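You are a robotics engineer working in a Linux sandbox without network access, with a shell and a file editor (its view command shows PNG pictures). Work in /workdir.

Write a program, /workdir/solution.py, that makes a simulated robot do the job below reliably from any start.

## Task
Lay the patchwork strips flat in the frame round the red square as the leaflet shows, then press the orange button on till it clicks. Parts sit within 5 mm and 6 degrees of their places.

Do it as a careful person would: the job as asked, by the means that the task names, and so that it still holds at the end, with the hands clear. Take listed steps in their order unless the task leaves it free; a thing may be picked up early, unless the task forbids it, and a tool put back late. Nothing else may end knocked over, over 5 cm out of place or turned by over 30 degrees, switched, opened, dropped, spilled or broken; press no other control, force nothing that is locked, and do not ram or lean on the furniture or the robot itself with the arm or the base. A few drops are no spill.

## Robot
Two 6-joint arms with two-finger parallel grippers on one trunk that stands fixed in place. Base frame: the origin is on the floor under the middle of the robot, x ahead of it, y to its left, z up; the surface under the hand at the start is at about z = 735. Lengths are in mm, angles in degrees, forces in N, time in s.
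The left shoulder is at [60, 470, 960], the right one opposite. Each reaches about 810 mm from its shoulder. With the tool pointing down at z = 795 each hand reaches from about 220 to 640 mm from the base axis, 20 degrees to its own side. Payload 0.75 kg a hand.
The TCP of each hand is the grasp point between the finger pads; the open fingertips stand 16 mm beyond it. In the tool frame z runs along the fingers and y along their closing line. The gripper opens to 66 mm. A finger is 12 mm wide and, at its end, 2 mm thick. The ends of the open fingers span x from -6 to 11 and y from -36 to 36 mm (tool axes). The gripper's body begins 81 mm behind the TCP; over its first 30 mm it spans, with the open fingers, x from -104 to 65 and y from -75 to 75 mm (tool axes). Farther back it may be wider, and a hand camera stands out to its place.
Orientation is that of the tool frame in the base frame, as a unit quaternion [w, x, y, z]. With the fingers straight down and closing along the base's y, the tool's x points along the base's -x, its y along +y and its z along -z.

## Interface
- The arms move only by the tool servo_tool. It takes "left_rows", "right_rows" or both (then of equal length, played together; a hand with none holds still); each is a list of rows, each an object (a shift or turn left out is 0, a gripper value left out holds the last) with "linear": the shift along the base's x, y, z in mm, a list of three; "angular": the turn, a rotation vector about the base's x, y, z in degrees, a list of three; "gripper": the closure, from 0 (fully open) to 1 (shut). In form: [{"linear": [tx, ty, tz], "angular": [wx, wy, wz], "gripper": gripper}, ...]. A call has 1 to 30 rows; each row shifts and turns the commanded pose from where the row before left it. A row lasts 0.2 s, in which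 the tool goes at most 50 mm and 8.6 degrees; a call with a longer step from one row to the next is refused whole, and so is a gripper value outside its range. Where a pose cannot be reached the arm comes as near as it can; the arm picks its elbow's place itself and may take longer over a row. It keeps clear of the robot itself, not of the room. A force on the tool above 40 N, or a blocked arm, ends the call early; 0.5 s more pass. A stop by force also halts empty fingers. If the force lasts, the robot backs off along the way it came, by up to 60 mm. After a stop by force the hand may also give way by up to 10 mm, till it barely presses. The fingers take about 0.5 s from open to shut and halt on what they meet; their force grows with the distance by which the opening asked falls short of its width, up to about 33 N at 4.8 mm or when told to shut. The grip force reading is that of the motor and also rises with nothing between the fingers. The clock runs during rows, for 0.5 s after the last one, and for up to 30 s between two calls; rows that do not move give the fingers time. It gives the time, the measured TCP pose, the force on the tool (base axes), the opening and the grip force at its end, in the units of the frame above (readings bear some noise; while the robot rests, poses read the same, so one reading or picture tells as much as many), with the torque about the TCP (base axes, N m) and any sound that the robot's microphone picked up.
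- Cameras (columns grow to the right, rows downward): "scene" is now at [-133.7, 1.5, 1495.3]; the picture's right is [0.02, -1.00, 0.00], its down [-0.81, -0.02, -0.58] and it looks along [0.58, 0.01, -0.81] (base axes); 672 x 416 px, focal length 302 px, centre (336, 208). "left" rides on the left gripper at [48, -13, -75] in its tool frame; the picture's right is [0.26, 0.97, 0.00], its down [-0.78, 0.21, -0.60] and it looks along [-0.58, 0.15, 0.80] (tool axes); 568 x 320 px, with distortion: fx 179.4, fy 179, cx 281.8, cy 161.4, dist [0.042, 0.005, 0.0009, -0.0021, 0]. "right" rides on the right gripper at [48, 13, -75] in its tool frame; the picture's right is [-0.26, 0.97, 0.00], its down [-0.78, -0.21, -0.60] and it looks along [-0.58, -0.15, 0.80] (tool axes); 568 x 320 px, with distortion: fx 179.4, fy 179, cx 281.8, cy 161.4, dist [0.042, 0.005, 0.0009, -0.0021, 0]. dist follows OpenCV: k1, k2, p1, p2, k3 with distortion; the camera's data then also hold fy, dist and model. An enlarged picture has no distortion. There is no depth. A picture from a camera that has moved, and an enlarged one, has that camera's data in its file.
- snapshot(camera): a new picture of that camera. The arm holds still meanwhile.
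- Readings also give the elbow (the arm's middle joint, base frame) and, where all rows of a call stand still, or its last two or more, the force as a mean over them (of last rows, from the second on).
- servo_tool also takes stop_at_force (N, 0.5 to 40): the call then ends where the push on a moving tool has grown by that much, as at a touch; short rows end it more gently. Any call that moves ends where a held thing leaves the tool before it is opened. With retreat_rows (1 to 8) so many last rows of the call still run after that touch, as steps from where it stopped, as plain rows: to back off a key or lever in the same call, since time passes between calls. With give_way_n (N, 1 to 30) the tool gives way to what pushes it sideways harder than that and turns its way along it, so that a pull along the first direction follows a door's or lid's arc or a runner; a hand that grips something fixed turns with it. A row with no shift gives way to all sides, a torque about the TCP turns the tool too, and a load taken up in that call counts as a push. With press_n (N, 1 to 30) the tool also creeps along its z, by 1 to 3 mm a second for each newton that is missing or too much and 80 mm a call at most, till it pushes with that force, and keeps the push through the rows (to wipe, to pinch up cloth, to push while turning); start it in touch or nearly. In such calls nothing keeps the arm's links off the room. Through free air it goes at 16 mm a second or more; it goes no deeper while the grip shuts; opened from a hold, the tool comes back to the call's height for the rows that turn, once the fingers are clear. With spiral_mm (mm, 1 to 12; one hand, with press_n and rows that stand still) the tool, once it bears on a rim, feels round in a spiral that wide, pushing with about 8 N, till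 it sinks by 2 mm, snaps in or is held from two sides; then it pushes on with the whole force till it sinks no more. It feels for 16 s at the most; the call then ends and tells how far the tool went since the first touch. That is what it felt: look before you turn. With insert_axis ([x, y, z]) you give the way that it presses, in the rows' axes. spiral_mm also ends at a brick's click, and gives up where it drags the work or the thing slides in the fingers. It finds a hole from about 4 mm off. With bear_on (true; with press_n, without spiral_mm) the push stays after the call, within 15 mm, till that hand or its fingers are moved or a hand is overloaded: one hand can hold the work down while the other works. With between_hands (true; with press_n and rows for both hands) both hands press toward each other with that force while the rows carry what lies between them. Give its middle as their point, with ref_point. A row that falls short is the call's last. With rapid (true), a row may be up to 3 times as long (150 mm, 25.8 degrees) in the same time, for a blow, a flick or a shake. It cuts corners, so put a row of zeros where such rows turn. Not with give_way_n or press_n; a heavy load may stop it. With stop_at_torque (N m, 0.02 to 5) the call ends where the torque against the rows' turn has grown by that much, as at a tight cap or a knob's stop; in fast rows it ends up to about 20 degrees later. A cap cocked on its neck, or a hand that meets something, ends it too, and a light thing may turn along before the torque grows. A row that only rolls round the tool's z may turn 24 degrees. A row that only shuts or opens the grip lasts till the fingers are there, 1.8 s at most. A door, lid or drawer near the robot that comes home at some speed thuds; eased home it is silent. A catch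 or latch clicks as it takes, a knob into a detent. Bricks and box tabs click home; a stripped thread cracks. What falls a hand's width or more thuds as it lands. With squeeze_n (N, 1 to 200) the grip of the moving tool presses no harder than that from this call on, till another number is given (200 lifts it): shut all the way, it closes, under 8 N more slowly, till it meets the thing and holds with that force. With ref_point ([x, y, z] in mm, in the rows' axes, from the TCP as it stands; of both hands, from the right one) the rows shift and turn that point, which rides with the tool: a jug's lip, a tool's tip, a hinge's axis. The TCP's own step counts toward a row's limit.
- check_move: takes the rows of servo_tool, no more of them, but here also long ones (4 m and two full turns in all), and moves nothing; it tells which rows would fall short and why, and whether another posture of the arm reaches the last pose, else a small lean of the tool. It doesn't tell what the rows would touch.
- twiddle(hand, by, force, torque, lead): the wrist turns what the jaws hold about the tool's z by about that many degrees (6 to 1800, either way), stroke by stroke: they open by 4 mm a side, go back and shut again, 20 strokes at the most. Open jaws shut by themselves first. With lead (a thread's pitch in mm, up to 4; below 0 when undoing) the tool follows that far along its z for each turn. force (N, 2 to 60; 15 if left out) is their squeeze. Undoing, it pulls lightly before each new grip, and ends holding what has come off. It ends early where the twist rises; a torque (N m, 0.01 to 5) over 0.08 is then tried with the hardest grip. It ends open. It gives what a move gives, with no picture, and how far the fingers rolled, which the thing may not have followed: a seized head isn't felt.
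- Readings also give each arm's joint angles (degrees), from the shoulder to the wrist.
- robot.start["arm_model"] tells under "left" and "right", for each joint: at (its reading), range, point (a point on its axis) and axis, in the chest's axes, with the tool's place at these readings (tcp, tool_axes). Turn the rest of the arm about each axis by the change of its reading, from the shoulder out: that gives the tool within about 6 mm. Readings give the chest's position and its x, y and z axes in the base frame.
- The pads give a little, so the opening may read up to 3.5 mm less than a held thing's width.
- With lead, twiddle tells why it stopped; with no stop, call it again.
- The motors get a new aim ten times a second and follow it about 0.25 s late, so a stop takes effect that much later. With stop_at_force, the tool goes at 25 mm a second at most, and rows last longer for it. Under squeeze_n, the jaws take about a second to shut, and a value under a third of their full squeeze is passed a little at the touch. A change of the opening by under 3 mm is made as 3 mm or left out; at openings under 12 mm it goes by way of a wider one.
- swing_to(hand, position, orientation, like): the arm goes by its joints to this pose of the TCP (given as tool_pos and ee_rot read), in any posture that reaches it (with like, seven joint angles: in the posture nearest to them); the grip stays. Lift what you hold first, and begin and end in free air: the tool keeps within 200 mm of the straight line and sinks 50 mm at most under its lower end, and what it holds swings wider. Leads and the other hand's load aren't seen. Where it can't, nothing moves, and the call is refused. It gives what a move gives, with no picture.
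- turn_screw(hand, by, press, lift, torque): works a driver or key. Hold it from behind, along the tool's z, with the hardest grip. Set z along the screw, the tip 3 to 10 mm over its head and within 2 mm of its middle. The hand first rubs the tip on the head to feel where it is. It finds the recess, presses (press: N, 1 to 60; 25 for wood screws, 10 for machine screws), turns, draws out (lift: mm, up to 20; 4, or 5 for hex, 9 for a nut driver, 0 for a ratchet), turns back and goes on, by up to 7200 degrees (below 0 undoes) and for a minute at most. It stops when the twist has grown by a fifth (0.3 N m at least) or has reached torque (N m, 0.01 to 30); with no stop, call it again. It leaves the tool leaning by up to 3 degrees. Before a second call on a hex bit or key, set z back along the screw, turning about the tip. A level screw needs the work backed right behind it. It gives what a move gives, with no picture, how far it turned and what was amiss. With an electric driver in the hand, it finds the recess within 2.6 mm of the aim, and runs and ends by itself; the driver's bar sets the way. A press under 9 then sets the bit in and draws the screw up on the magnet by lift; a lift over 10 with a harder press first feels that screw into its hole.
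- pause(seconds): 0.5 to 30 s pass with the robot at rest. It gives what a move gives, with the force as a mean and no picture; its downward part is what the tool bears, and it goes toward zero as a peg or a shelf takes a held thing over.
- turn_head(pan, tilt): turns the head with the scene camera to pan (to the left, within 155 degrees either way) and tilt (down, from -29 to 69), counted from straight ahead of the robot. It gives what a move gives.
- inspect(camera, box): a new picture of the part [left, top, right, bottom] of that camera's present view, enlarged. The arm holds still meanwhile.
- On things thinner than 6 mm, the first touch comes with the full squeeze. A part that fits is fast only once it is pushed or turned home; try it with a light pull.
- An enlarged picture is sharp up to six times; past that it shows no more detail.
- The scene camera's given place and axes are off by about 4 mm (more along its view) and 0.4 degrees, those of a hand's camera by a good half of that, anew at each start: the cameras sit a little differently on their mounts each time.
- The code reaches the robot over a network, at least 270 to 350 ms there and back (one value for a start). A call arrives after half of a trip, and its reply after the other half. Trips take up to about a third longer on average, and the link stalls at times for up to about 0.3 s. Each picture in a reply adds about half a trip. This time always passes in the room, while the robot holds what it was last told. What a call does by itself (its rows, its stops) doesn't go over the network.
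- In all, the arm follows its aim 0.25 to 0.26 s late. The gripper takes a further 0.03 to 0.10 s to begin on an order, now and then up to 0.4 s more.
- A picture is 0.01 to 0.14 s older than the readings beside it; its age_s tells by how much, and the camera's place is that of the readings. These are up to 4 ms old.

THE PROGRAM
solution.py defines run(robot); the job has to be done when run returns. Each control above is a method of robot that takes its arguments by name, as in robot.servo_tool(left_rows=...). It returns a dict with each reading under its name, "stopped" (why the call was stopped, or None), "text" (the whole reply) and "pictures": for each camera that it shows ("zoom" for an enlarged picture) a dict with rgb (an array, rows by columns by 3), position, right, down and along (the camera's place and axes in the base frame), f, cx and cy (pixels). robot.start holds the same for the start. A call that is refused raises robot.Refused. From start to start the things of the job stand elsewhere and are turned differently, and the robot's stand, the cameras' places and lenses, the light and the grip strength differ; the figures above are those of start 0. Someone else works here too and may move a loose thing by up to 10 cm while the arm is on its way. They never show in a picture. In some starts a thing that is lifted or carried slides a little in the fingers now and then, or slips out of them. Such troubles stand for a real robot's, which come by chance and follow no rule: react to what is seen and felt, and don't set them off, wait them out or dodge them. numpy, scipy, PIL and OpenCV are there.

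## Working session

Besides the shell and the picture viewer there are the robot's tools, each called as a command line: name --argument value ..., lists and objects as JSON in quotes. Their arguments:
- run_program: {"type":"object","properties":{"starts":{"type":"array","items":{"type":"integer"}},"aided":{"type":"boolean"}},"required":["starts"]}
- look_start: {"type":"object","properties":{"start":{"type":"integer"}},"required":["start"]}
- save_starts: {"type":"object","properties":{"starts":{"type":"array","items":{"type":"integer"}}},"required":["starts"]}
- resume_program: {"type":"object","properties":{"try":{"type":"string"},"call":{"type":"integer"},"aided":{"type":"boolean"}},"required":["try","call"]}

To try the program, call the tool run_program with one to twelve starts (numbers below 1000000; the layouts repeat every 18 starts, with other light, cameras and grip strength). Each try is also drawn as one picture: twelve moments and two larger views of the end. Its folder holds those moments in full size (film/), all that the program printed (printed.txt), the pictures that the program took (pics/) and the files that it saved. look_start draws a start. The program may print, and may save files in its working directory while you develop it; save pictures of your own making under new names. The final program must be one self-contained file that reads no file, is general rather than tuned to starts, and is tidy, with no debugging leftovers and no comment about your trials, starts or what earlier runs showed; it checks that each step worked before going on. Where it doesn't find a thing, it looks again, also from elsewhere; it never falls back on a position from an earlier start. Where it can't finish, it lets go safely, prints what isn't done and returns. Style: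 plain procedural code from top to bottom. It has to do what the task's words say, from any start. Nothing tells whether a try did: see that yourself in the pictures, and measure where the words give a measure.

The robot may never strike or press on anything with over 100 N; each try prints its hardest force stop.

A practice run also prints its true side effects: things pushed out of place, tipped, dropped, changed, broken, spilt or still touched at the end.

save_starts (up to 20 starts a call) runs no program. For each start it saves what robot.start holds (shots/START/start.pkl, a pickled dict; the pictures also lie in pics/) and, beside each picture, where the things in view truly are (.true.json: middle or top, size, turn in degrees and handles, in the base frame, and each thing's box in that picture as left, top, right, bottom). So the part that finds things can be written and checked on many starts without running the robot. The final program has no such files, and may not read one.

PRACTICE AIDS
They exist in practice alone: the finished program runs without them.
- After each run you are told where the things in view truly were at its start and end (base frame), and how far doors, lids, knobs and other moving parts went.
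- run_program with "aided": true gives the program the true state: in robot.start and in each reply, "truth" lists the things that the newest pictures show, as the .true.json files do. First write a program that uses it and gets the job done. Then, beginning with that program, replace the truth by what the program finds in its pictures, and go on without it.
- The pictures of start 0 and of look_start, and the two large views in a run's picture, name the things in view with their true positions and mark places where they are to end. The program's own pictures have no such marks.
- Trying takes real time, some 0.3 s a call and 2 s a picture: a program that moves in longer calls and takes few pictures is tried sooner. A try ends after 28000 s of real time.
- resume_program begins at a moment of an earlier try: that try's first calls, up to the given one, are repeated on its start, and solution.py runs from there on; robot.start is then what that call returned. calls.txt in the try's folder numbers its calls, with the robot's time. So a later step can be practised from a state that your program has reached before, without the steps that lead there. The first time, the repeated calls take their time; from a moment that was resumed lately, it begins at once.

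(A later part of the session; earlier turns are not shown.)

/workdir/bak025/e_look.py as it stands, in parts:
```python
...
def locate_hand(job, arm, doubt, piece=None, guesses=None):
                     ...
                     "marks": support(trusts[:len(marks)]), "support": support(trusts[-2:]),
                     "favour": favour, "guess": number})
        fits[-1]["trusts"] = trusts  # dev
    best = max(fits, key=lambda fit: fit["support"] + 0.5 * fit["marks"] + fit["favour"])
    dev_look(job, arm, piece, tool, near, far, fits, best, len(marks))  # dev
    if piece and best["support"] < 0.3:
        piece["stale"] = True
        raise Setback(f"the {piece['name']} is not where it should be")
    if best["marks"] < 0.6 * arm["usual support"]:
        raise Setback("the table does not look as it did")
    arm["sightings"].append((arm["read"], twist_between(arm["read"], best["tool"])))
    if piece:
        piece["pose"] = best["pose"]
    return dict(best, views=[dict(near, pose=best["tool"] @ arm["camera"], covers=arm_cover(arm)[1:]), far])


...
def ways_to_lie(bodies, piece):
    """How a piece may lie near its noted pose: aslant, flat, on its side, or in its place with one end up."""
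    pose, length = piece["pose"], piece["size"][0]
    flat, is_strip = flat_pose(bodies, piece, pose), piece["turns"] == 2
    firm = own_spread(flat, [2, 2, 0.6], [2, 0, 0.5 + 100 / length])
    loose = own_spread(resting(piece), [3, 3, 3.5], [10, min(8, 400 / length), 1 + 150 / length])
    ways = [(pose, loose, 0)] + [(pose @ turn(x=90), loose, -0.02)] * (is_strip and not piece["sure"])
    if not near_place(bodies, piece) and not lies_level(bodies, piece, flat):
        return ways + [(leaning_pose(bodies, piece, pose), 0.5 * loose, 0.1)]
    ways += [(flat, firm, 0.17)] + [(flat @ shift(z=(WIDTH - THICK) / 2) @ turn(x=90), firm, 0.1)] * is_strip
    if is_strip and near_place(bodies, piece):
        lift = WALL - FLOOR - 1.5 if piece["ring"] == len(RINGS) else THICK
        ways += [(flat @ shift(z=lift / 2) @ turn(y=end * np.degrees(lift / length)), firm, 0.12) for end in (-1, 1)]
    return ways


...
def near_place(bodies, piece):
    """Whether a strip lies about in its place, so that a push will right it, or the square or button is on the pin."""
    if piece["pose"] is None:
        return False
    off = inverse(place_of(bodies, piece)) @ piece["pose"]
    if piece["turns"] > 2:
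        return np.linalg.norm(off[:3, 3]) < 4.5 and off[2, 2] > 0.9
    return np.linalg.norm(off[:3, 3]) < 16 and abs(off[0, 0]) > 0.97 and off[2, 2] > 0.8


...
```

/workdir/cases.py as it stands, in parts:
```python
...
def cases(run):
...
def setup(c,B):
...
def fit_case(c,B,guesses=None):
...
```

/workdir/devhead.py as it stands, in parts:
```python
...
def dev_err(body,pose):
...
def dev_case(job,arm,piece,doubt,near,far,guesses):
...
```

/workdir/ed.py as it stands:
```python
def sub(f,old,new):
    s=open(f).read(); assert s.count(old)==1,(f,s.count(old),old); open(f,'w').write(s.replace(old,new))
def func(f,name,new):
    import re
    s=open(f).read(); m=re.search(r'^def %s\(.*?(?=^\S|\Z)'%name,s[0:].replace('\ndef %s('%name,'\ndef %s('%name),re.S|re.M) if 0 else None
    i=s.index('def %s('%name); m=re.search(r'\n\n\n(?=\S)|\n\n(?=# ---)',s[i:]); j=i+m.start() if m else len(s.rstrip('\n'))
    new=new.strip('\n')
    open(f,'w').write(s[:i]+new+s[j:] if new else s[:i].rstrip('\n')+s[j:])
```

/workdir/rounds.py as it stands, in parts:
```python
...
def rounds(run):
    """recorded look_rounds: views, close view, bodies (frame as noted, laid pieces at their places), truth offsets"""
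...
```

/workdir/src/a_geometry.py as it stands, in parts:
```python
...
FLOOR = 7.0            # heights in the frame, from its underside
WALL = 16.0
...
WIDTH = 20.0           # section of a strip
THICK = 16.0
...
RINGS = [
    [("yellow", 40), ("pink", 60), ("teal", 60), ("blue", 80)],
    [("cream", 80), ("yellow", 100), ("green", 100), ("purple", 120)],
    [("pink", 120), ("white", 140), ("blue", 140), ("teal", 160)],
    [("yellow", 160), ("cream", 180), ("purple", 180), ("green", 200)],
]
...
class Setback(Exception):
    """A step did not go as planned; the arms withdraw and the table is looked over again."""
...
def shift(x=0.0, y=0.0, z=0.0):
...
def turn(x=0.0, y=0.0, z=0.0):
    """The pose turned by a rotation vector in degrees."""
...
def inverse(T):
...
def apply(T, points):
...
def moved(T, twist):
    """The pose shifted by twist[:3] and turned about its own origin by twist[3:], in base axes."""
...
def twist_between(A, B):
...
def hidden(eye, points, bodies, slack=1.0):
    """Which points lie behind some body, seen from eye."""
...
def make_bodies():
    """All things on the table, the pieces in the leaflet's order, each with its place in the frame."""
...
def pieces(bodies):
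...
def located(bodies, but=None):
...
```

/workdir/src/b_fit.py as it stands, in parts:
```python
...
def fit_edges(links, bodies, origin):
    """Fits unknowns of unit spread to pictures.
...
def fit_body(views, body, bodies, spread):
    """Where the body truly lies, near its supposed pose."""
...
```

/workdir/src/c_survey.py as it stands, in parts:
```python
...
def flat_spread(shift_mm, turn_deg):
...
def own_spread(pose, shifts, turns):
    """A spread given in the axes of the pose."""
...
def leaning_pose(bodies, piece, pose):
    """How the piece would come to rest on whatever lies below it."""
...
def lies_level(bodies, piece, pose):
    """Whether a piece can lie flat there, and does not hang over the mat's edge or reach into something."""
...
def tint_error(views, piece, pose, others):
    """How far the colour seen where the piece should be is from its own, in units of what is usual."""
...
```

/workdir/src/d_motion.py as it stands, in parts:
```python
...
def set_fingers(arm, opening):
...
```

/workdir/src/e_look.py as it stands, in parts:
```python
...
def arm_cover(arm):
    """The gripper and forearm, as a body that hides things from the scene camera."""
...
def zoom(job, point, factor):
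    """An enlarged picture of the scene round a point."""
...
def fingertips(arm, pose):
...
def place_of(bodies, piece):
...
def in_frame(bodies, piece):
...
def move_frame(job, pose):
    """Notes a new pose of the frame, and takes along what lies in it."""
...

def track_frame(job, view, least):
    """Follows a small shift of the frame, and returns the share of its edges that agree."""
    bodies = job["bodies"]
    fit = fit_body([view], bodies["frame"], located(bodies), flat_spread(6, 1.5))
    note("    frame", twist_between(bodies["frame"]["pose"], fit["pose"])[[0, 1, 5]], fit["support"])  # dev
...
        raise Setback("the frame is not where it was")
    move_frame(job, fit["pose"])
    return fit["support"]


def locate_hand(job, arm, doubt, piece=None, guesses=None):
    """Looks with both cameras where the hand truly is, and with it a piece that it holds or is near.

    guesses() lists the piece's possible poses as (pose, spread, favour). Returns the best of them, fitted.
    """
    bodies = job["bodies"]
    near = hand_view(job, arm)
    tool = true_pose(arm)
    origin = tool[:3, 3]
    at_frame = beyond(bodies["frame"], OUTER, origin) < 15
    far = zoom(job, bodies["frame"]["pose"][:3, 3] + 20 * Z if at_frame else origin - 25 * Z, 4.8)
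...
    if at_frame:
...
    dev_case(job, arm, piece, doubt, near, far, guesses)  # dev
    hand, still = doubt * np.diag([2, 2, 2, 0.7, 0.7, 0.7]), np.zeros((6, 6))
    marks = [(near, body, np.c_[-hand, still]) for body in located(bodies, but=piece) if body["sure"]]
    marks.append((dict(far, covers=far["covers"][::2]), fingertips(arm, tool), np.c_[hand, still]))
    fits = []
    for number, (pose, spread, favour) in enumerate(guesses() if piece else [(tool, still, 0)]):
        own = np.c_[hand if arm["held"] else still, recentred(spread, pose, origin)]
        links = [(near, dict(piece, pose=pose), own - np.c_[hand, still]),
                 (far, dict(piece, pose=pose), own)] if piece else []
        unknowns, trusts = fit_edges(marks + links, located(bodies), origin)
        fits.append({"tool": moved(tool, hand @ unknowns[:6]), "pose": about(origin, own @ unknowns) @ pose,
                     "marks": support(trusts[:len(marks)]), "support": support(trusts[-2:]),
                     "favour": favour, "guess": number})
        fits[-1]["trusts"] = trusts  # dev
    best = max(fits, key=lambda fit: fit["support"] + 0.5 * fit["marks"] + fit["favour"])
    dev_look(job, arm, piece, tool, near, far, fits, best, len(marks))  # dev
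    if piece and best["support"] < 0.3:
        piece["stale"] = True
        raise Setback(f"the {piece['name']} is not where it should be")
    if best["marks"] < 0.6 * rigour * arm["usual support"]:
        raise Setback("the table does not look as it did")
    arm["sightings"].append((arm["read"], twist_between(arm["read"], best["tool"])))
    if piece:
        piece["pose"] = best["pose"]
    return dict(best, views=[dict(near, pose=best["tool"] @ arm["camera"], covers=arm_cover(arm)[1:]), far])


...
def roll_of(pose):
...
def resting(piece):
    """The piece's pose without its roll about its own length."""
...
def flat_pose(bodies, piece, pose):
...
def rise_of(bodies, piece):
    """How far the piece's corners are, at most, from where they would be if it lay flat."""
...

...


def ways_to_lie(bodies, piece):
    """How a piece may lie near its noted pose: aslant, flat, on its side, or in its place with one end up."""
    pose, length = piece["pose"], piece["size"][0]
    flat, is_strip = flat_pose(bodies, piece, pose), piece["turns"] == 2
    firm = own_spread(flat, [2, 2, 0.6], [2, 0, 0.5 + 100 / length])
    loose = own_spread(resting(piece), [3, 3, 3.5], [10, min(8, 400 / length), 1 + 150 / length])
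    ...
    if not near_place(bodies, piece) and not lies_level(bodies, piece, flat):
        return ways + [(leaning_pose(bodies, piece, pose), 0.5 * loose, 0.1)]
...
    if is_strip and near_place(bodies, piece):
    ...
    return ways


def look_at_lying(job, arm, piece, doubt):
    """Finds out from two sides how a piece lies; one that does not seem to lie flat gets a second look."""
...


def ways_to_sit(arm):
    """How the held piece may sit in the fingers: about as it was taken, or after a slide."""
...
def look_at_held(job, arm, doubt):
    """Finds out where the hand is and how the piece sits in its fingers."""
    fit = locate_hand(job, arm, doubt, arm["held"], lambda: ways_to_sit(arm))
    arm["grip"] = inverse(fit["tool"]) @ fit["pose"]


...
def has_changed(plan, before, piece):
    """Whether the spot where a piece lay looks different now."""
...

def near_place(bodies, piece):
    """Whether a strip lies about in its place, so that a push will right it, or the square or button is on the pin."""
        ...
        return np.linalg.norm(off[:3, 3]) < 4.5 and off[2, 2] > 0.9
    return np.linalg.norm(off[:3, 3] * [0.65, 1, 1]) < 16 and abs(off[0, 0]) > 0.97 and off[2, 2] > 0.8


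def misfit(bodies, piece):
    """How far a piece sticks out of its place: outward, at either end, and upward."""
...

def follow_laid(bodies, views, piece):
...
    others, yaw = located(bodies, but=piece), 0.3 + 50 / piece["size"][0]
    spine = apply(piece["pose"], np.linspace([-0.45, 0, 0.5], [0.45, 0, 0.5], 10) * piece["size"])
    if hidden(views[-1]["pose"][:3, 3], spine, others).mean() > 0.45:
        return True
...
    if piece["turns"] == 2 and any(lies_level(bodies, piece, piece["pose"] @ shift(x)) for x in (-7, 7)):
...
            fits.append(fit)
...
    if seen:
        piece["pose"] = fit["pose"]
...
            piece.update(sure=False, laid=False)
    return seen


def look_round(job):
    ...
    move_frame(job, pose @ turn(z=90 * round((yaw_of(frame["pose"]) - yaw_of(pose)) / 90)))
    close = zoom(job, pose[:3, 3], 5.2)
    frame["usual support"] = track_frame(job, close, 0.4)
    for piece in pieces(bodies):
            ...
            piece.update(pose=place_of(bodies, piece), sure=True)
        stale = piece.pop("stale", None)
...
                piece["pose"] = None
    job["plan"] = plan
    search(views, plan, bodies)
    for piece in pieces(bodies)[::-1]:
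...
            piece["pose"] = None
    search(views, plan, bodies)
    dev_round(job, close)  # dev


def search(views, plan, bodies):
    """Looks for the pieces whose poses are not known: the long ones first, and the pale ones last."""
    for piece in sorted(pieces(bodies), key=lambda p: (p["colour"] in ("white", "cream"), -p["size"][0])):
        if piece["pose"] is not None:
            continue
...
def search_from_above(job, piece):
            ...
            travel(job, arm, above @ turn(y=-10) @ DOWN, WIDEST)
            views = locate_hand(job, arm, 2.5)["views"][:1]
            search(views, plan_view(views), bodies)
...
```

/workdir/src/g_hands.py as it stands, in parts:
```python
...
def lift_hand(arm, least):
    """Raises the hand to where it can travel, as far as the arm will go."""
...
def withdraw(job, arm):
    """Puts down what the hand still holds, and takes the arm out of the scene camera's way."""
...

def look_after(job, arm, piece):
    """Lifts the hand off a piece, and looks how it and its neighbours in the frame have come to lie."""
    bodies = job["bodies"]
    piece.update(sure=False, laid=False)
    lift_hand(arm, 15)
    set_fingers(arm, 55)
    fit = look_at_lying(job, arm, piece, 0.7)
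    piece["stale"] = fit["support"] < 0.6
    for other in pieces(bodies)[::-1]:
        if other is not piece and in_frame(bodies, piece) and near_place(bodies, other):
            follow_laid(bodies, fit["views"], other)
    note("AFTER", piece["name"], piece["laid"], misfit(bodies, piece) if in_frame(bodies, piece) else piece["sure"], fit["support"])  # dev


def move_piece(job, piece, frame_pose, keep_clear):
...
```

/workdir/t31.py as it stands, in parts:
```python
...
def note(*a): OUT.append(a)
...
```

```bash
cd /workdir && python3 - <<'E'
from ed import *
# frame support
func('src/e_look.py','track_frame','''def track_frame(job, view, least):
    """Follows a small shift of the frame, and returns the share of its edges that agree."""
    bodies = job["bodies"]
    fit = fit_body([view], bodies["frame"], located(bodies), flat_spread(6, 1.5))
    note("    frame", twist_between(bodies["frame"]["pose"], fit["pose"])[[0, 1, 5]], fit["support"])  # dev
    unmoved = np.linalg.norm(twist_between(bodies["frame"]["pose"], fit["pose"])) < 2.5
    if fit["support"] < least * (0.78 if unmoved else 1):
        raise Setback("the frame is not where it was")
    move_frame(job, fit["pose"])
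    return fit["support"]
''')
sub('src/e_look.py','''    if at_frame:
        track_frame(job, far, 0.78 * bodies["frame"]["usual support"])
''','''    # When looking round again and again has not helped, it is the view that is poor.
    rigour = 0.9 ** max(job["setbacks"] - 1, 0)
    if at_frame:
        track_frame(job, far, 0.78 * rigour * bodies["frame"]["usual support"])
''')
sub('src/e_look.py','best["marks"] < 0.6 * arm["usual support"]','best["marks"] < 0.6 * rigour * arm["usual support"]')
# a strip on an edge
sub('src/e_look.py','''def ways_to_lie(bodies, piece):''','''def rolled(flat, angle):
    """A strip's pose once it has rolled from lying flat onto an edge or onto its side."""
    height = abs(turn(x=angle)[2, 1:3]) @ [WIDTH, THICK]
    return flat @ shift(z=(height - THICK) / 2) @ turn(x=angle)


def ways_to_lie(bodies, piece):''')
sub('src/e_look.py','[(flat @ shift(z=(WIDTH - THICK) / 2) @ turn(x=90), firm, 0.1)] * is_strip','[(rolled(flat, 90), firm, 0.04)] * is_strip')
sub('src/e_look.py','return np.linalg.norm(off[:3, 3]) < 16 and','return np.linalg.norm(off[:3, 3] * [0.65, 1, 1]) < 16 and')
func('src/e_look.py','follow_laid','''def follow_laid(bodies, views, piece):
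    """Follows a piece in the frame that has shifted or tipped; false if it is not seen though nothing hides it."""
    others, yaw = located(bodies, but=piece), 0.3 + 50 / piece["size"][0]
    spine = apply(piece["pose"], np.linspace([-0.45, 0, 0.5], [0.45, 0, 0.5], 10) * piece["size"])
    if hidden(views[-1]["pose"][:3, 3], spine, others).mean() > 0.45:
        return True
    fits = [dict(fit_body(views, piece, others, flat_spread(1.3, yaw)), favour=0)]
    ways, flat = [], flat_pose(bodies, piece, piece["pose"])
    if piece["turns"] == 2 and any(lies_level(bodies, piece, piece["pose"] @ shift(x)) for x in (-7, 7)):
        ways.append((piece["pose"], own_spread(flat, [6, 1.5, 0], [0, 0, yaw]), -0.02))
    if piece["turns"] == 2 and fits[0]["support"] < 0.65:
        ways.append((flat, own_spread(flat, [10, 6, 0], [0, 0, 5 * yaw]), -0.12))
        ways += [(rolled(flat, angle), own_spread(flat, [2.5, 2.5, 0], [4, 0, yaw]), -0.25) for angle in (-50, 50, 90)]
    for pose, spread, favour in ways:
        fit = dict(fit_body(views, dict(piece, pose=pose), others, spread), favour=favour)
        if lies_level(bodies, piece, flat_pose(bodies, piece, fit["pose"])):
            fits.append(fit)
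    fit = max(fits, key=lambda fit: fit["support"] + fit["favour"])
    seen = fit["support"] > 0.25 and tint_error(views, piece, fit["pose"], others) < 1.2
    if fit["favour"] < -0.1 or len(views) == 1 and (fit["support"] < 0.5 or not seen): note("  weak", piece["name"], np.array([f["support"] for f in fits]) * 100, fit["favour"], seen, dev_err(piece, fit["pose"]))  # dev
    if seen:
        piece["pose"] = fit["pose"]
        if abs(roll_of(piece["pose"])) > 30:
            piece.update(sure=False, laid=False)
    return seen
''')
sub('src/e_look.py','''    for piece in pieces(bodies)[::-1]:
        stale = piece.pop("stale", None)
        if near_place(bodies, piece):
            stale = not follow_laid(bodies, [close], piece)
        elif stale is None and piece["pose"] is not None:
            stale = has_changed(plan, job["plan"], piece)
        if stale:
            piece["pose"] = None
    job["plan"] = plan
    search(views, plan, bodies)
''','''        stale = piece.pop("stale", None)
        if piece["pose"] is not None and not near_place(bodies, piece):
            if has_changed(plan, job["plan"], piece) if stale is None else stale:
                piece["pose"] = None
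    job["plan"] = plan
    search(views, plan, bodies)
    for piece in pieces(bodies)[::-1]:
        if near_place(bodies, piece) and not follow_laid(bodies, [close], piece):
            piece["pose"] = None
    search(views, plan, bodies)
''')
E
cat > t39.py <<'E'
import os
os.environ['OMP_NUM_THREADS']=os.environ['OPENBLAS_NUM_THREADS']='1'
from rounds import *
import dev
cv2.setNumThreads(1); OUT=[]; dev.note=lambda *a:OUT.append(a); dev.dev_err=lambda *a:''; n=0
for run in sys.argv[1:]:
    for r in list(rounds(run))[5:]:
        if r['n']%2 and not run.endswith('t7'): continue
        B=r['B']; close=r['close']()
        if fit_body([close],B['frame'],located(B),flat_spread(1,.3))['support']<.6: continue
        for p in pieces(B):
            if p['name'] in r['true'] and r['true'][p['name']][1]<3: p['pose']=p['pose']@shift(*np.clip(r['true'][p['name']][0][:2],-4,4))
        for p in pieces(B)[::-1]:
            if p['pose'] is None or p['turns']!=2: continue
            OUT.clear(); ok=follow_laid(B,[close],p); n+=1; t=r['true'].get(p['name']); e=(inverse(place_of(B,p))@p['pose'])[:3,3]
            if OUT or t and (t[1]>20 or abs(e-t[0])[:2].max()>3.5): print(run[9:],r['n'],p['name'][:10],*([OUT[0][2].round(),*OUT[0][3:5]] if OUT else []),'roll %.0f'%roll_of(p['pose']),e.round(),t and (t[0].round().tolist(),t[1]),flush=True)
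print(n)
E
(python3 t39.py runs/025_start{7,8,2,16} > o1.txt 2>&1 &); python3 t39.py runs/025_start{10,12,13,14} > o2.txt 2>&1; sleep 5; cat o1.txt o2.txt | sed 's/  */ /g' | cut -c1-130
```

```text
start7 282 yellow 40 [47. 48. 84. 55. 41. 55.] -0.12 True roll 0 [-2. 3. 0.] ([-2.0, 3.0, 0.0], 0)
start7 301 yellow 40 [47. 45. 87. 72. 50. 55.] -0.12 True roll 0 [-2. 3. 0.] ([-2.0, 3.0, 0.0], 0)
start7 322 yellow 40 [46. 47. 88. 70. 51. 57.] -0.12 True roll 0 [-2. 3. 0.] ([-2.0, 3.0, 0.0], 0)
start7 356 yellow 40 [48. 72. 70. 35. 58.] -0.12 True roll 0 [-1. 3. 0.] ([0.0, 3.0, 0.0], 0)
start7 387 yellow 40 [48. 75. 72. 35. 60.] -0.12 True roll 0 [-1. 3. 0.] ([0.0, 3.0, 0.0], 0)
start7 456 pink 60 mm [61. 87. 39. 39. 41.] -0.12 True roll 0 [ 3. -0. 0.] ([2.0, 0.0, 0.0], 0)
start7 466 yellow 100 [56. 55. 55. 82. 64. 38.] -0.25 True roll -52 [3. 4. 5.] ([2.0, 4.0, 4.0], 51)
start7 466 pink 60 mm [61. 87. 37. 38. 40.] -0.12 True roll 0 [ 3. -0. 0.] ([2.0, 0.0, 0.0], 0)
start7 495 yellow 100 [46. 46. 53. 69. 89. 50.] -0.25 True roll 50 [2. 3. 5.] ([-1.0, 3.0, 4.0], 44)
start7 525 yellow 100 [51. 51. 52. 66. 88. 44.] -0.25 True roll 50 [2. 3. 5.] ([-1.0, 3.0, 4.0], 44)
start7 554 yellow 100 [50. 50. 68. 92. 63.] -0.25 True roll 50 [3. 3. 5.] ([0.0, 3.0, 4.0], 43)
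start7 584 yellow 100 roll 0 [-1. -1. 0.] ([-1.0, 1.0, 4.0], 48)
start7 594 yellow 100 roll 0 [-1. -1. 0.] ([-1.0, 1.0, 4.0], 48)
start7 623 yellow 100 roll 0 [-1. -1. 0.] ([-1.0, 1.0, 4.0], 48)
start7 633 yellow 100 roll 0 [-1. -1. 0.] ([-1.0, 1.0, 4.0], 48)
start7 665 yellow 100 roll 0 [-1. -1. 0.] ([-1.0, 1.0, 4.0], 48)
start7 694 yellow 100 roll 0 [ 0. -1. 0.] ([-1.0, 1.0, 4.0], 49)
start7 725 yellow 100 [56. 52. 74. 85. 55.] -0.25 True roll 53 [2. 2. 5.] ([-1.0, 1.0, 4.0], 49)
start7 755 yellow 160 [64. 63. 66. 94. 96. 52.] -0.25 True roll 50 [ 1. -0. 5.] ([1.0, -0.0, 0.0], 0)
start7 755 yellow 100 [48. 54. 76. 73. 70.] -0.25 True roll -50 [2. 1. 5.] ([1.0, 1.0, 4.0], 47)
start7 783 yellow 160 [64. 64. 67. 94. 95. 52.] -0.25 True roll 50 [ 1. -0. 5.] ([1.0, -0.0, 0.0], 0)
start7 783 yellow 100 [39. 40. 52. 57. 47.] 0 True roll 0 [-0. 0. 0.] ([1.0, 1.0, 4.0], 47)
start7 783 blue 80 mm [57. 56. 31. 31. 56.] 0 False roll 0 [0. 1. 0.] ([0.0, 1.0, 0.0], 0)
start7 783 teal 60 mm [48. 57. 37. 55.] 0 True roll 0 [1. 1. 0.] ([1.0, -1.0, 0.0], 0)
start7 814 yellow 160 [64. 63. 66. 94. 96. 52.] -0.25 True roll 50 [ 1. -0. 5.] ([1.0, -0.0, 0.0], 0)
start7 814 yellow 100 [45. 49. 65. 72. 63.] -0.25 True roll 55 [3. 2. 5.] ([1.0, 1.0, 4.0], 47)
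start7 845 yellow 160 [63. 61. 64. 97. 98. 45.] -0.25 True roll 50 [ 2. -0. 5.] ([1.0, -0.0, 0.0], 0)
start7 845 yellow 100 [51. 61. 69. 77. 69.] -0.25 True roll 51 [1. 1. 5.] ([1.0, 0.0, 4.0], 47)
start7 863 yellow 100 [63. 61. 92.] -0.25 True roll 90 [ 2. -1. 2.] ([1.0, -1.0, 2.0], 90)
start7 892 yellow 100 [59. 64. 93.] -0.25 True roll 90 [ 1. -1. 2.] ([0.0, -1.0, 2.0], 90)
start7 921 yellow 160 [60. 60. 96. 98. 52.] -0.25 True roll 50 [1. 1. 5.] ([1.0, 1.0, 0.0], 0)
start7 921 yellow 100 [52. 58. 92.] -0.25 True roll 90 [ 1. -1. 2.] ([0.0, -1.0, 2.0], 90)
start7 954 yellow 160 [63. 65. 96. 98. 54.] -0.25 True roll 50 [1. 1. 5.] ([1.0, -0.0, 0.0], 0)
start7 954 yellow 100 [50. 93.] -0.25 True roll 90 [ 1. -1. 2.] ([0.0, -1.0, 2.0], 90)
start7 968 yellow 100 [52. 55. 88.] -0.25 True roll 90 [ 2. -0. 2.] ([2.0, 0.0, 2.0], 90)
start8 434 cream 80 m [30. 62. 82. 51. 53. 46.] -0.12 True roll 0 [10. 10. 0.] ([10.0, 11.0, 0.0], 0)
start8 760 green 100 [65. 62. 94. 58. 69.] -0.25 True roll -49 [-1. -3. 5.] ([-1.0, -0.0, 0.0], 0)
start2 466 cream 80 m [31. 44. 93. 21. 21. 26.] -0.12 True roll 0 [16. -2. 0.] ([17.0, -2.0, 0.0], 0)
start2 466 pink 60 mm [53. 88. 32. 40.] -0.12 True roll 0 [3. 4. 0.] ([4.0, 4.0, 0.0], 0)
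start2 492 cream 80 m [32. 44. 93. 21. 21. 29.] -0.12 True roll 0 [16. -2. 0.] ([17.0, -2.0, 0.0], 0)
start2 492 pink 60 mm [53. 89. 30. 41.] -0.12 True roll 0 [3. 4. 0.] ([4.0, 4.0, 0.0], 0)
start2 762 green 100 [57. 47. 90. 48. 78.] -0.25 True roll -49 [ 1. -3. 5.] ([-0.0, -2.0, 0.0], 0)
start2 822 green 100 [59. 45. 96. 59. 83.] -0.25 True roll -49 [-1. -2. 5.] ([-1.0, 0.0, 0.0], 0)
start2 900 green 100 [60. 46. 91. 58. 82.] -0.25 True roll -49 [ 2. -1. 5.] ([2.0, 1.0, 0.0], 0)
655
start10 360 blue 80 mm [46. 47. 45. 30. 32. 42.] 0 False roll 0 [-1. 4. 0.] ([-1.0, 5.0, 0.0], 0)
start10 360 teal 60 mm roll 0 [-4. 3. 0.] ([0.0, 3.0, 0.0], 0)
start10 368 blue 80 mm [47. 47. 45. 30. 33. 42.] 0 False roll 0 [-1. 4. 0.] ([-1.0, 5.0, 0.0], 0)
start10 368 teal 60 mm roll 0 [-4. 3. 0.] ([0.0, 3.0, 0.0], 0)
start10 624 yellow 100 [34. 92. 42. 49.] -0.12 True roll 0 [-0. 8. 0.] ([0.0, 9.0, 0.0], 0)
start10 712 yellow 100 [29. 29. 34. 24. 35. 28.] 0 True roll 0 [-1. 3. 0.] ([-0.0, 20.0, 0.0], 0)
start10 712 pink 60 mm [26. 47. 31. 29.] 0 True roll 0 [3. 5. 0.] ([3.0, 7.0, 0.0], 0)
start10 712 yellow 40 roll 0 [ 5. -1. 0.] ([10.0, -2.0, 0.0], 0)
start10 738 yellow 100 [27. 28. 38. 23. 35. 29.] 0 True roll 0 [-1. 3. 0.] ([-0.0, 20.0, 0.0], 0)
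start10 738 pink 60 mm [26. 48. 32. 30.] 0 True roll 0 [3. 4. 0.] ([3.0, 7.0, 0.0], 0)
start10 738 yellow 40 roll 0 [ 5. -1. 0.] ([10.0, -2.0, 0.0], 0)
start10 980 purple 120 [62. 54. 45. 43. 40.] 0 False roll 0 [ 1. -1. 0.] ([1.0, -1.0, 0.0], 0)
start12 744 green 100 [60. 59. 87. 62. 79.] -0.25 True roll -49 [-3. -1. 5.] ([-2.0, 1.0, 0.0], 0)
start12 770 purple 120 [45. 53. 40. 42.] 0 False roll 0 [-1. -1. 0.] ([-1.0, -1.0, 0.0], 0)
start12 770 blue 80 mm [47. 68. 91.] -0.25 True roll 90 [-4. -3. 2.] ([-0.0, -1.0, 0.0], 0)
start12 802 green 100 [63. 62. 92. 60. 82.] -0.25 True roll -49 [ 1. -1. 5.] ([1.0, 1.0, 0.0], 0)
start12 848 green 100 [63. 60. 94. 60. 72.] -0.25 True roll -49 [ 1. -1. 5.] ([1.0, 1.0, 0.0], 0)
start13 568 green 100 [60. 49. 91. 59. 85.] -0.25 True roll -50 [-1. -1. 5.] ([-1.0, -0.0, 0.0], 0)
start13 594 green 100 [51. 47. 97. 52. 67.] -0.25 True roll -50 [-1. -1. 5.] ([-1.0, -0.0, 0.0], 0)
start13 594 blue 80 mm [45. 45. 57. 38. 40.] -0.12 False roll 0 [-0. -1. 0.] ([-0.0, -1.0, 0.0], 0)
start14 596 cream 80 m [24. 29. 41. 19. 24.] -0.02 True roll 0 [2. 3. 0.] ([22.0, 3.0, 0.0], 0)
start14 704 cream 80 m [26. 40. 86. 35. 21. 20.] -0.12 True roll 0 [22. 4. 0.] ([21.0, 4.0, 0.0], 0)
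start14 736 cream 80 m [31. 42. 87. 39. 22. 23.] -0.12 True roll 0 [21. 4. 0.] ([20.0, 4.0, 0.0], 0)
start14 776 cream 80 m [50. 49. 81. 46. 41. 40.] -0.12 True roll 0 [3. 6. 0.] ([3.0, 7.0, 0.0], 0)
start14 860 cream 80 m [50. 49. 84. 43. 38. 39.] -0.12 True roll 0 [-2. 6. 0.] ([-3.0, 7.0, 0.0], 0)
start14 890 cream 80 m [39. 84. 51. 45. 36.] -0.12 True roll 0 [1. 6. 0.] ([0.0, 7.0, 0.0], 0)
start14 1046 green 100 [64. 51. 95. 60. 84.] -0.25 True roll -49 [-1. -1. 5.] ([-2.0, 1.0, 0.0], 0)
start14 1072 blue 80 mm [56. 59. 34. 35. 49.] 0 False roll 0 [-0. -1. 0.] ([-0.0, -1.0, 0.0], 0)
start14 1072 teal 60 mm [43. 48. 40. 44.] 0 False roll 0 [-0. 1. 0.] ([-0.0, 1.0, 0.0], 0)
599
```

```bash
cd /workdir && python3 - <<'E'
from ed import *
func('src/e_look.py','follow_laid','''def follow_laid(bodies, views, piece):
    """Follows a shift of a piece that lies in the frame; false if it is not seen there though nothing hides it."""
    others, pose, yaw = located(bodies, but=piece), piece["pose"], 0.3 + 50 / piece["size"][0]
    spine = apply(pose, np.linspace([-0.45, 0, 0.5], [0.45, 0, 0.5], 10) * piece["size"])
    if hidden(views[-1]["pose"][:3, 3], spine, others).mean() > 0.45:
        return True
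    fit, shifts = fit_body(views, piece, others, flat_spread(1.3, yaw)), []
    if piece["turns"] == 2 and any(lies_level(bodies, piece, pose @ shift(x)) for x in (-7, 7)):
        shifts.append((own_spread(pose, [6, 1.5, 0], [0, 0, yaw]), 0.02))
    if piece["ring"] < 5 and fit["support"] < 0.65:
        shifts.append((own_spread(pose, [10, 7, 0] if piece["ring"] else [1, 1, 0], [0, 0, 5 * yaw]), 0.15))
    for spread, margin in shifts:
        other = fit_body(views, piece, others, spread)
        if other["support"] > fit["support"] + margin and (margin > 0.1 or lies_level(bodies, piece, other["pose"])):
            fit = other
            if margin > 0.1: note("  wide", piece["name"], fit["support"], twist_between(pose, fit["pose"]), dev_err(piece, fit["pose"]))  # dev
    seen = fit["support"] > 0.33 and tint_error(views, piece, fit["pose"], others) < 1.2
    if len(views) == 1 and (fit["support"] < 0.5 or not seen): note("  weak", piece["name"], fit["support"], seen)  # dev
    if seen:
        piece["pose"] = fit["pose"]
    return seen
''')
func('src/e_look.py','ways_to_lie','''def ways_to_lie(bodies, piece):
    """How a piece may lie near its noted pose: aslant, flat or on its side; by its place also propped up."""
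    pose, length = piece["pose"], piece["size"][0]
    flat, is_strip = flat_pose(bodies, piece, pose), piece["turns"] == 2
    firm = own_spread(flat, [2, 2, 0.6], [2, 0, 0.5 + 100 / length])
    loose = own_spread(resting(piece), [3, 3, 3.5], [10, min(8, 400 / length), 1 + 150 / length])
    ways = [(pose, loose, 0)] + [(pose @ turn(x=90), loose, -0.02)] * (is_strip and not piece["sure"])
    at_place = near_place(bodies, piece) or near_place(bodies, dict(piece, pose=flat))
    if not at_place and not lies_level(bodies, piece, flat):
        return ways + [(leaning_pose(bodies, piece, pose), 0.5 * loose, 0.1)]
    ways += [(flat, firm, 0.17)] + [(rolled(flat, 90), firm, 0.04)] * is_strip
    if is_strip and at_place:
        at_wall = piece["ring"] == len(RINGS)
        lift = WALL - FLOOR - 1.5 if at_wall else THICK
        ways += [(flat @ shift(z=lift / 2) @ turn(y=end * np.degrees(lift / length)), firm, 0.12) for end in (-1, 1)]
        aside = shift(*3 * place_of(bodies, piece)[:3, 1]) @ flat
        ways += [(rolled(aside, angle), firm, 0.02) for angle in (-50, 50) if not at_wall]
    return ways
''')
E
cat > t40.py <<'E'
import os
os.environ['OMP_NUM_THREADS']=os.environ['OPENBLAS_NUM_THREADS']='1'
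from cases import *
cv2.setNumThreads(1); n=0
for run in sys.argv[1:]:
    for c in cases(run):
        if not c['piece'] or c['held'] or 'strip' not in c['piece'] or not c['truth']: continue
        tilt=min(c['truth']['tilt'],180-c['truth']['tilt'])
        if 0.12 not in [g[2] for g in c['guesses']] and not 40<tilt<60: continue
        B=make_bodies(); setup(c,B); p=B[c['piece']]; row=[]; n+=1
        for _ in range(2):
            G=ways_to_lie(B,p); c['poses'][c['piece']]=(p['pose'],p['sure']); F=fit_case(c,B,G)
            sc=np.array([f['support']+.5*f['marks']+f['favour'] for f in F]); k=int(sc.argmax()); p['pose']=F[k]['pose']
            if abs(roll_of(p["pose"])) > 135: p["pose"] = p["pose"] @ turn(x=180)
            p['sure']=rise_of(B,p)<3; row.append((k,(100*np.array([f['support'] for f in F])).astype(int)))
            if p['sure']: break
        est=np.degrees(np.arccos(min(1,abs(p['pose'][2,2]))))
        bad=p['sure']!=(tilt<2) or abs(est-tilt)>12 or len(row)>1 and tilt<2
        if bad or tilt>40: print('BAD' if bad else 'ok ',run[9:],c['n'],c['piece'][:10],'true',tilt,'est %.0f'%est,p['sure'],*row[0],*row[-1],F[0]['nfar'],flush=True)
print(n)
E
(timeout 560 python3 t40.py runs/025_start{7,8,2,9} > o1.txt 2>&1 &); timeout 560 python3 t40.py runs/025_start{12,13,14,5} > o2.txt 2>&1; sleep 5; cat o1.txt o2.txt | sed 's/  */ /g' | cut -c1-150
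```

```text
BAD start7 449 yellow 100 true 51 est 3 True 1 [60 83 50 60 56 52 77 52] 1 [85 89 54 63 60 53 76 49] 0
BAD start7 451 yellow 100 true 51 est 84 False 0 [88 88 55 60 57 54 76 52] 0 [91 88 55 59 59 54 76 51] 0
ok start7 459 yellow 100 true 51 est 50 False 6 [80 83 60 61 71 49 88 61] 6 [85 74 57 54 71 52 90 52] 0
ok start7 461 yellow 100 true 51 est 50 False 6 [83 80 63 59 73 50 91 67] 6 [86 71 50 47 72 55 92 51] 1
BAD start8 450 cream 80 m true 0 est 83 False 1 [70 74 41 50 29 31 39 29] 0 [75 69 45 56 30 30 39 45] 24
83
BAD start13 622 cream 180 true 0 est 2 False 5 [83 59 73 56 80 82] 5 [83 56 72 56 81 83] 31
BAD start14 589 yellow 100 true 12 est 0 True 2 [77 75 79 65 67 78 49 53] 2 [77 75 79 65 67 78 49 53] 0
BAD start14 591 yellow 100 true 12 est 0 True 2 [81 92 80 65 69 77 51 50] 2 [81 92 80 65 69 77 51 50] 0
BAD start14 606 yellow 100 true 12 est 0 True 2 [87 81 80 54 59 85 47 57] 2 [87 81 80 54 59 85 47 57] 2
BAD start5 763 cream 180 true 0 est 2 False 5 [68 50 63 50 69 73] 5 [85 48 70 51 67 77] 32
BAD start5 765 cream 180 true 0 est 2 False 5 [84 47 68 41 71 78] 5 [85 47 67 39 69 77] 32
BAD start5 786 cream 180 true 0 est 2 False 4 [77 56 69 37 77 75] 4 [78 47 69 50 77 74] 4
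BAD start5 804 cream 180 true 0 est 2 False 4 [76 46 69 43 78 73] 4 [81 59 72 54 79 74] 4
BAD start5 806 cream 180 true 0 est 0 True 4 [81 61 71 52 78 76] 2 [81 60 74 53 78 76] 5
83
```

```bash
cd /workdir && python3 - <<'E'
from ed import *
f='src/e_look.py'
func(f,'look_at_lying','''def note_lying(bodies, piece, fit):
    """Notes how a piece is seen to lie: whether flat, and whether in its place."""
    piece["pose"] = fit["pose"] @ turn(x=180 * (abs(roll_of(fit["pose"])) > 135))
    piece["sure"] = rise_of(bodies, piece) < 3
    if piece["sure"]:
        piece["pose"] = flat_pose(bodies, piece, piece["pose"])
    snug = near_place(bodies, piece) and misfit(bodies, piece).max() < min(3.3 + 0.3 * piece["tries"], 4.8)
    piece["laid"] = piece["sure"] and snug and fit["support"] > 0.45


def look_at_lying(job, arm, piece, doubt):
    """Finds out from two sides how a piece lies; one that does not seem to lie flat gets a second look."""
    for _ in range(2):
        fit = locate_hand(job, arm, doubt, piece)
        note_lying(job["bodies"], piece, fit)
        if piece["sure"]:
            break
    return fit


def look_at_work(job, near, piece):
    """Finds out how a piece and those round it lie in the frame, from a hand's picture and one with the arms away."""
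    bodies = job["bodies"]
    views = [near, zoom(job, bodies["frame"]["pose"][:3, 3], 5.2)]
    track_frame(job, views[1], 0.85 * bodies["frame"]["usual support"])
    for _ in range(2):
        fits = [dict(fit_body(views, dict(piece, pose=pose), located(bodies, but=piece), spread), favour=favour)
                for pose, spread, favour in ways_to_lie(bodies, piece)]
        fit = max(fits, key=lambda fit: fit["support"] + fit["favour"])
        note("    work", np.array([100 * f["support"] for f in fits]).astype(int), fit["favour"], dev_err(piece, fit["pose"]))  # dev
        note_lying(bodies, piece, fit)
        if piece["sure"]:
            break
    for other in pieces(bodies)[::-1]:
        if other is not piece and near_place(bodies, other):
            follow_laid(bodies, views, other)
    return fit
''')
sub(f,'''def locate_hand(job, arm, doubt, piece=None, guesses=None):
    """Looks with both cameras where the hand truly is, and with it a piece that it holds or is near.

    guesses() lists the piece's possible poses as (pose, spread, favour). Returns the best of them, fitted.
    """
''','''def locate_hand(job, arm, doubt, piece=None):
    """Looks with both cameras where the hand truly is, and with it a piece that it holds or is near."""
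''')
sub(f,'''    dev_case(job, arm, piece, doubt, near, far, guesses)  # dev
    hand, still = doubt * np.diag([2, 2, 2, 0.7, 0.7, 0.7]), np.zeros((6, 6))
''','''    hand, still = doubt * np.diag([2, 2, 2, 0.7, 0.7, 0.7]), np.zeros((6, 6))
    guesses = [(tool, still, 0)] if not piece else ways_to_sit(arm) if arm["held"] else ways_to_lie(bodies, piece)
    dev_case(job, arm, piece, doubt, near, far, lambda: guesses)  # dev
    # The arm hides much of the frame, so what lies there is taken from the last picture without it.
    clear = job["close"] if piece and not arm["held"] and near_place(bodies, piece, -1) else far
''')
sub(f,'enumerate(guesses() if piece else [(tool, still, 0)]):','enumerate(guesses):')
sub(f,'''                 (far, dict(piece, pose=pose), own)] if piece else []''','''                 (clear, dict(piece, pose=pose), own)] if piece else []''')
sub(f,'locate_hand(job, arm, doubt, arm["held"], lambda: ways_to_sit(arm))','locate_hand(job, arm, doubt, arm["held"])')
sub(f,'''    at_place = near_place(bodies, piece) or near_place(bodies, dict(piece, pose=flat))
''','''    at_place = near_place(bodies, piece, -1)
''')
sub(f,'def near_place(bodies, piece):','def near_place(bodies, piece, upright=0.8):')
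sub(f,'and off[2, 2] > 0.8','and off[2, 2] > upright')
sub(f,'    close = zoom(job, pose[:3, 3], 5.2)\n','    close = job["close"] = zoom(job, pose[:3, 3], 5.2)\n')
sub(f,'"""How a piece may lie near its noted pose: aslant, flat or on its side; by its place also propped up."""','"""How a piece may lie, as (pose, spread, favour): aslant, flat or on its side; by its place also propped up."""')
f='src/g_hands.py'
func(f,'look_after','''def look_after(job, arm, piece):
    """Lifts the hand off a piece, and looks how it has come to lie."""
    piece.update(sure=False, laid=False)
    lift_hand(arm, 15)
    set_fingers(arm, 55)
    if in_frame(job["bodies"], piece):
        near = locate_hand(job, arm, 0.7)["view"]
        withdraw(job, arm)
        fit = look_at_work(job, near, piece)
    else:
        fit = look_at_lying(job, arm, piece, 0.7)
    piece["stale"] = fit["support"] < 0.6
    note("AFTER", piece["name"], piece["laid"], misfit(job["bodies"], piece) if in_frame(job["bodies"], piece) else piece["sure"], fit["support"])  # dev
''')
f='src/e_look.py'
sub(f,'return dict(best, views=[dict(near, pose=best["tool"] @ arm["camera"], covers=arm_cover(arm)[1:]), far])','return dict(best, view=dict(near, pose=best["tool"] @ arm["camera"], covers=arm_cover(arm)[1:]))')
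sub(f,'views = locate_hand(job, arm, 2.5)["views"][:1]','views = [locate_hand(job, arm, 2.5)["view"]]')
E
cat > t41.py <<'E'
import os
os.environ['OMP_NUM_THREADS']=os.environ['OPENBLAS_NUM_THREADS']='1'
from rounds import *
import dev
cv2.setNumThreads(1); OUT=[]; dev.note=lambda *a:OUT.append(a); dev.dev_err=lambda *a:''; n=0; M=[]
for run in sys.argv[1:]:
    after={int(l.split()[0]) for l in open(run+'/notes.txt') if ' AFTER ' in l or 'lies other' in l}; R={r['n']:r for r in rounds(run)}
    for c in cases(run):
        if c['n'] not in after or c['n']+5 not in R: continue
        B=make_bodies(); near,far=setup(c,B); p=B[c['piece']]
        if not in_frame(B,p): continue
        if near_place(B,p,-1): p['pose']=place_of(B,p)
        p['sure']=False; hand=.7*np.diag([2,2,2,.7,.7,.7]); tool=c['tool']
        marks=[(near,b,-hand) for b in located(B) if b['sure']]+[(dict(far,covers=far['covers'][::2]),fingertips(c,tool),hand)]
        ch=moved(tool,hand@fit_edges(marks,located(B),tool[:3,3])[0])@inverse(tool)
        near=dict(near,pose=ch@near['pose'],covers=[dict(k,pose=ch@k['pose']) for k in near['covers']])
        close=R[c['n']+5]['close'](); dev.zoom=lambda *a:close; B['frame']['usual support']=.7; OUT.clear()
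        try: fit=look_at_work(dict(bodies=B,arms=[]),near,p)
        except Setback: continue
        W=[o for o in OUT if 'work' in o[0]]; n+=1; t=c['truth']; tilt=min(t['tilt'],180-t['tilt']) if t else 0; est=np.degrees(np.arccos(min(1,abs(p['pose'][2,2]))))
        e=(p['pose'][:3,3]-t['centre']-c['off']) if t else 0*X
        bad=p['sure']!=(tilt<2) or abs(est-tilt)>12 or len(W)>1 and tilt<2 or abs(e).max()>3.5 or fit['support']<.62
        if bad or tilt>=2: print('BAD' if bad else 'ok ',run[9:],c['n'],c['piece'][:10],'true',tilt if t else '?','est %.0f'%est,p['sure'],e.round(),W[0][1],W[-1][1] if bad else '',flush=True)
print(n)
E
(timeout 570 python3 t41.py runs/025_start{7,8,2,9,16} > o1.txt 2>&1 &); timeout 570 python3 t41.py runs/025_start{12,13,14,5,10,17} > o2.txt 2>&1; sleep 5; cat o1.txt o2.txt | sed 's/  */ /g' | cut -c1-150
```

```text
ok start7 451 yellow 100 true 51 est 52 False [-1. 0. 1.] [60 61 56 51 59 52 75 57] 
ok start7 461 yellow 100 true 51 est 51 False [-1. 0. 0.] [65 51 55 46 51 54 81 53] 
ok start7 778 cream 180 true 3 est 12 False [-2. -0. 1.] [84 64 57 50] 
ok start7 840 cream 180 true 2 est 1 False [-0. -0. -0.] [88 64 47 41 70 61] 
BAD start7 916 green 200 true ? est 0 True [0. 0. 0.] [59 62 56 61 55 54] [59 62 56 61 55 54]
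BAD start8 398 yellow 100 true 11 est 0 True [-2. -0. -9.] [65 61 61 58 59 51 38 41] [65 61 61 58 59 51 38 41]
BAD start8 452 cream 80 m true 0 est 17 False [-16. 1. -3.] [68 66 37 47 26 30 34 27] [66 63 49 53 27 30 38 29]
BAD start8 841 cream 180 true 0 est 0 True [ 0. -1. 0.] [72 49 58 56 48 52] [72 49 58 56 48 52]
BAD start8 904 green 200 true ? est 2 False [0. 0. 0.] [87 61 78 58 86 80] [88 65 78 58 87 80]
BAD start2 961 green 200 true ? est 0 True [0. 0. 0.] [62 44 59 50 52 51] [62 44 59 50 52 51]
BAD start9 413 yellow 100 true 0 est 0 True [-1. -0. 1.] [80 78 60 70] [77 79 61 69]
BAD start9 672 white 140 true 0 est 5 False [ 2. -1. -4.] [88 55 52 52 38 42 46 36] [88 60 54 51 38 43 46 41]
BAD start9 851 cream 180 true 0 est 0 True [ 0. -1. 1.] [63 54 54 52 50 52] [63 54 54 52 50 52]
BAD start16 343 yellow 100 true 0 est 9 False [-1. 0. 8.] [57 64 64 65 71 60 35 28] [66 67 64 66 72 60 31 36]
BAD start16 648 cream 180 true 0 est 90 False [-3. -0. 2.] [43 61 41 62 42 42] [60 44 40 61 41 44]
BAD start16 731 green 200 true ? est 2 False [0. 0. 0.] [90 84 69 57 89 71] [91 73 69 57 90 72]
124
BAD start12 640 white 140 true 0 est 4 False [ 2. -1. -4.] [88 47 59 46 41 44 35 28] [87 64 58 49 41 43 33 28]
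BAD start12 797 cream 180 true 2 est 0 True [-1. -2. -4.] [69 50 64 47 63 62] [69 50 64 47 63 62]
BAD start13 622 cream 180 true 0 est 0 True [-1. -0. 0.] [66 56 60 55 57 57] [66 56 60 55 57 57]
BAD start14 591 yellow 100 true 12 est 0 True [ -1. -1. -10.] [73 73 70 67 70 70 43 40] [73 73 70 67 70 70 43 40]
ok start14 606 yellow 100 true 12 est 9 False [ 0. -1. -2.] [75 64 63 58 59 73 42 44] 
ok start14 626 yellow 100 true 11 est 9 False [-1. -1. -1.] [69 70 65 62 71 79 43 42] 
BAD start5 765 cream 180 true 0 est 0 True [-1. -2. 0.] [73 52 60 52 51 46] [73 52 60 52 51 46]
BAD start10 598 cream 80 m true 0 est 0 True [0. 9. 0.] [88 71 82 38 30 31 56 52] [88 71 82 38 30 31 56 52]
BAD start10 638 cream 80 m true 0 est 0 True [ 1. 16. 0.] [79 62 76 32 38 19 49 33] [79 62 76 32 38 19 49 33]
BAD start10 1105 green 200 true ? est 2 False [0. 0. 0.] [69 61 51 53 58 55] [62 36 52 50 59 55]
BAD start17 736 green 200 true ? est 2 False [0. 0. 0.] [92 73 77 71 91 82] [93 74 77 71 91 81]
BAD start17 756 green 200 true ? est 2 False [0. 0. 0.] [93 70 78 59 90 72] [93 70 78 60 90 72]
135
```

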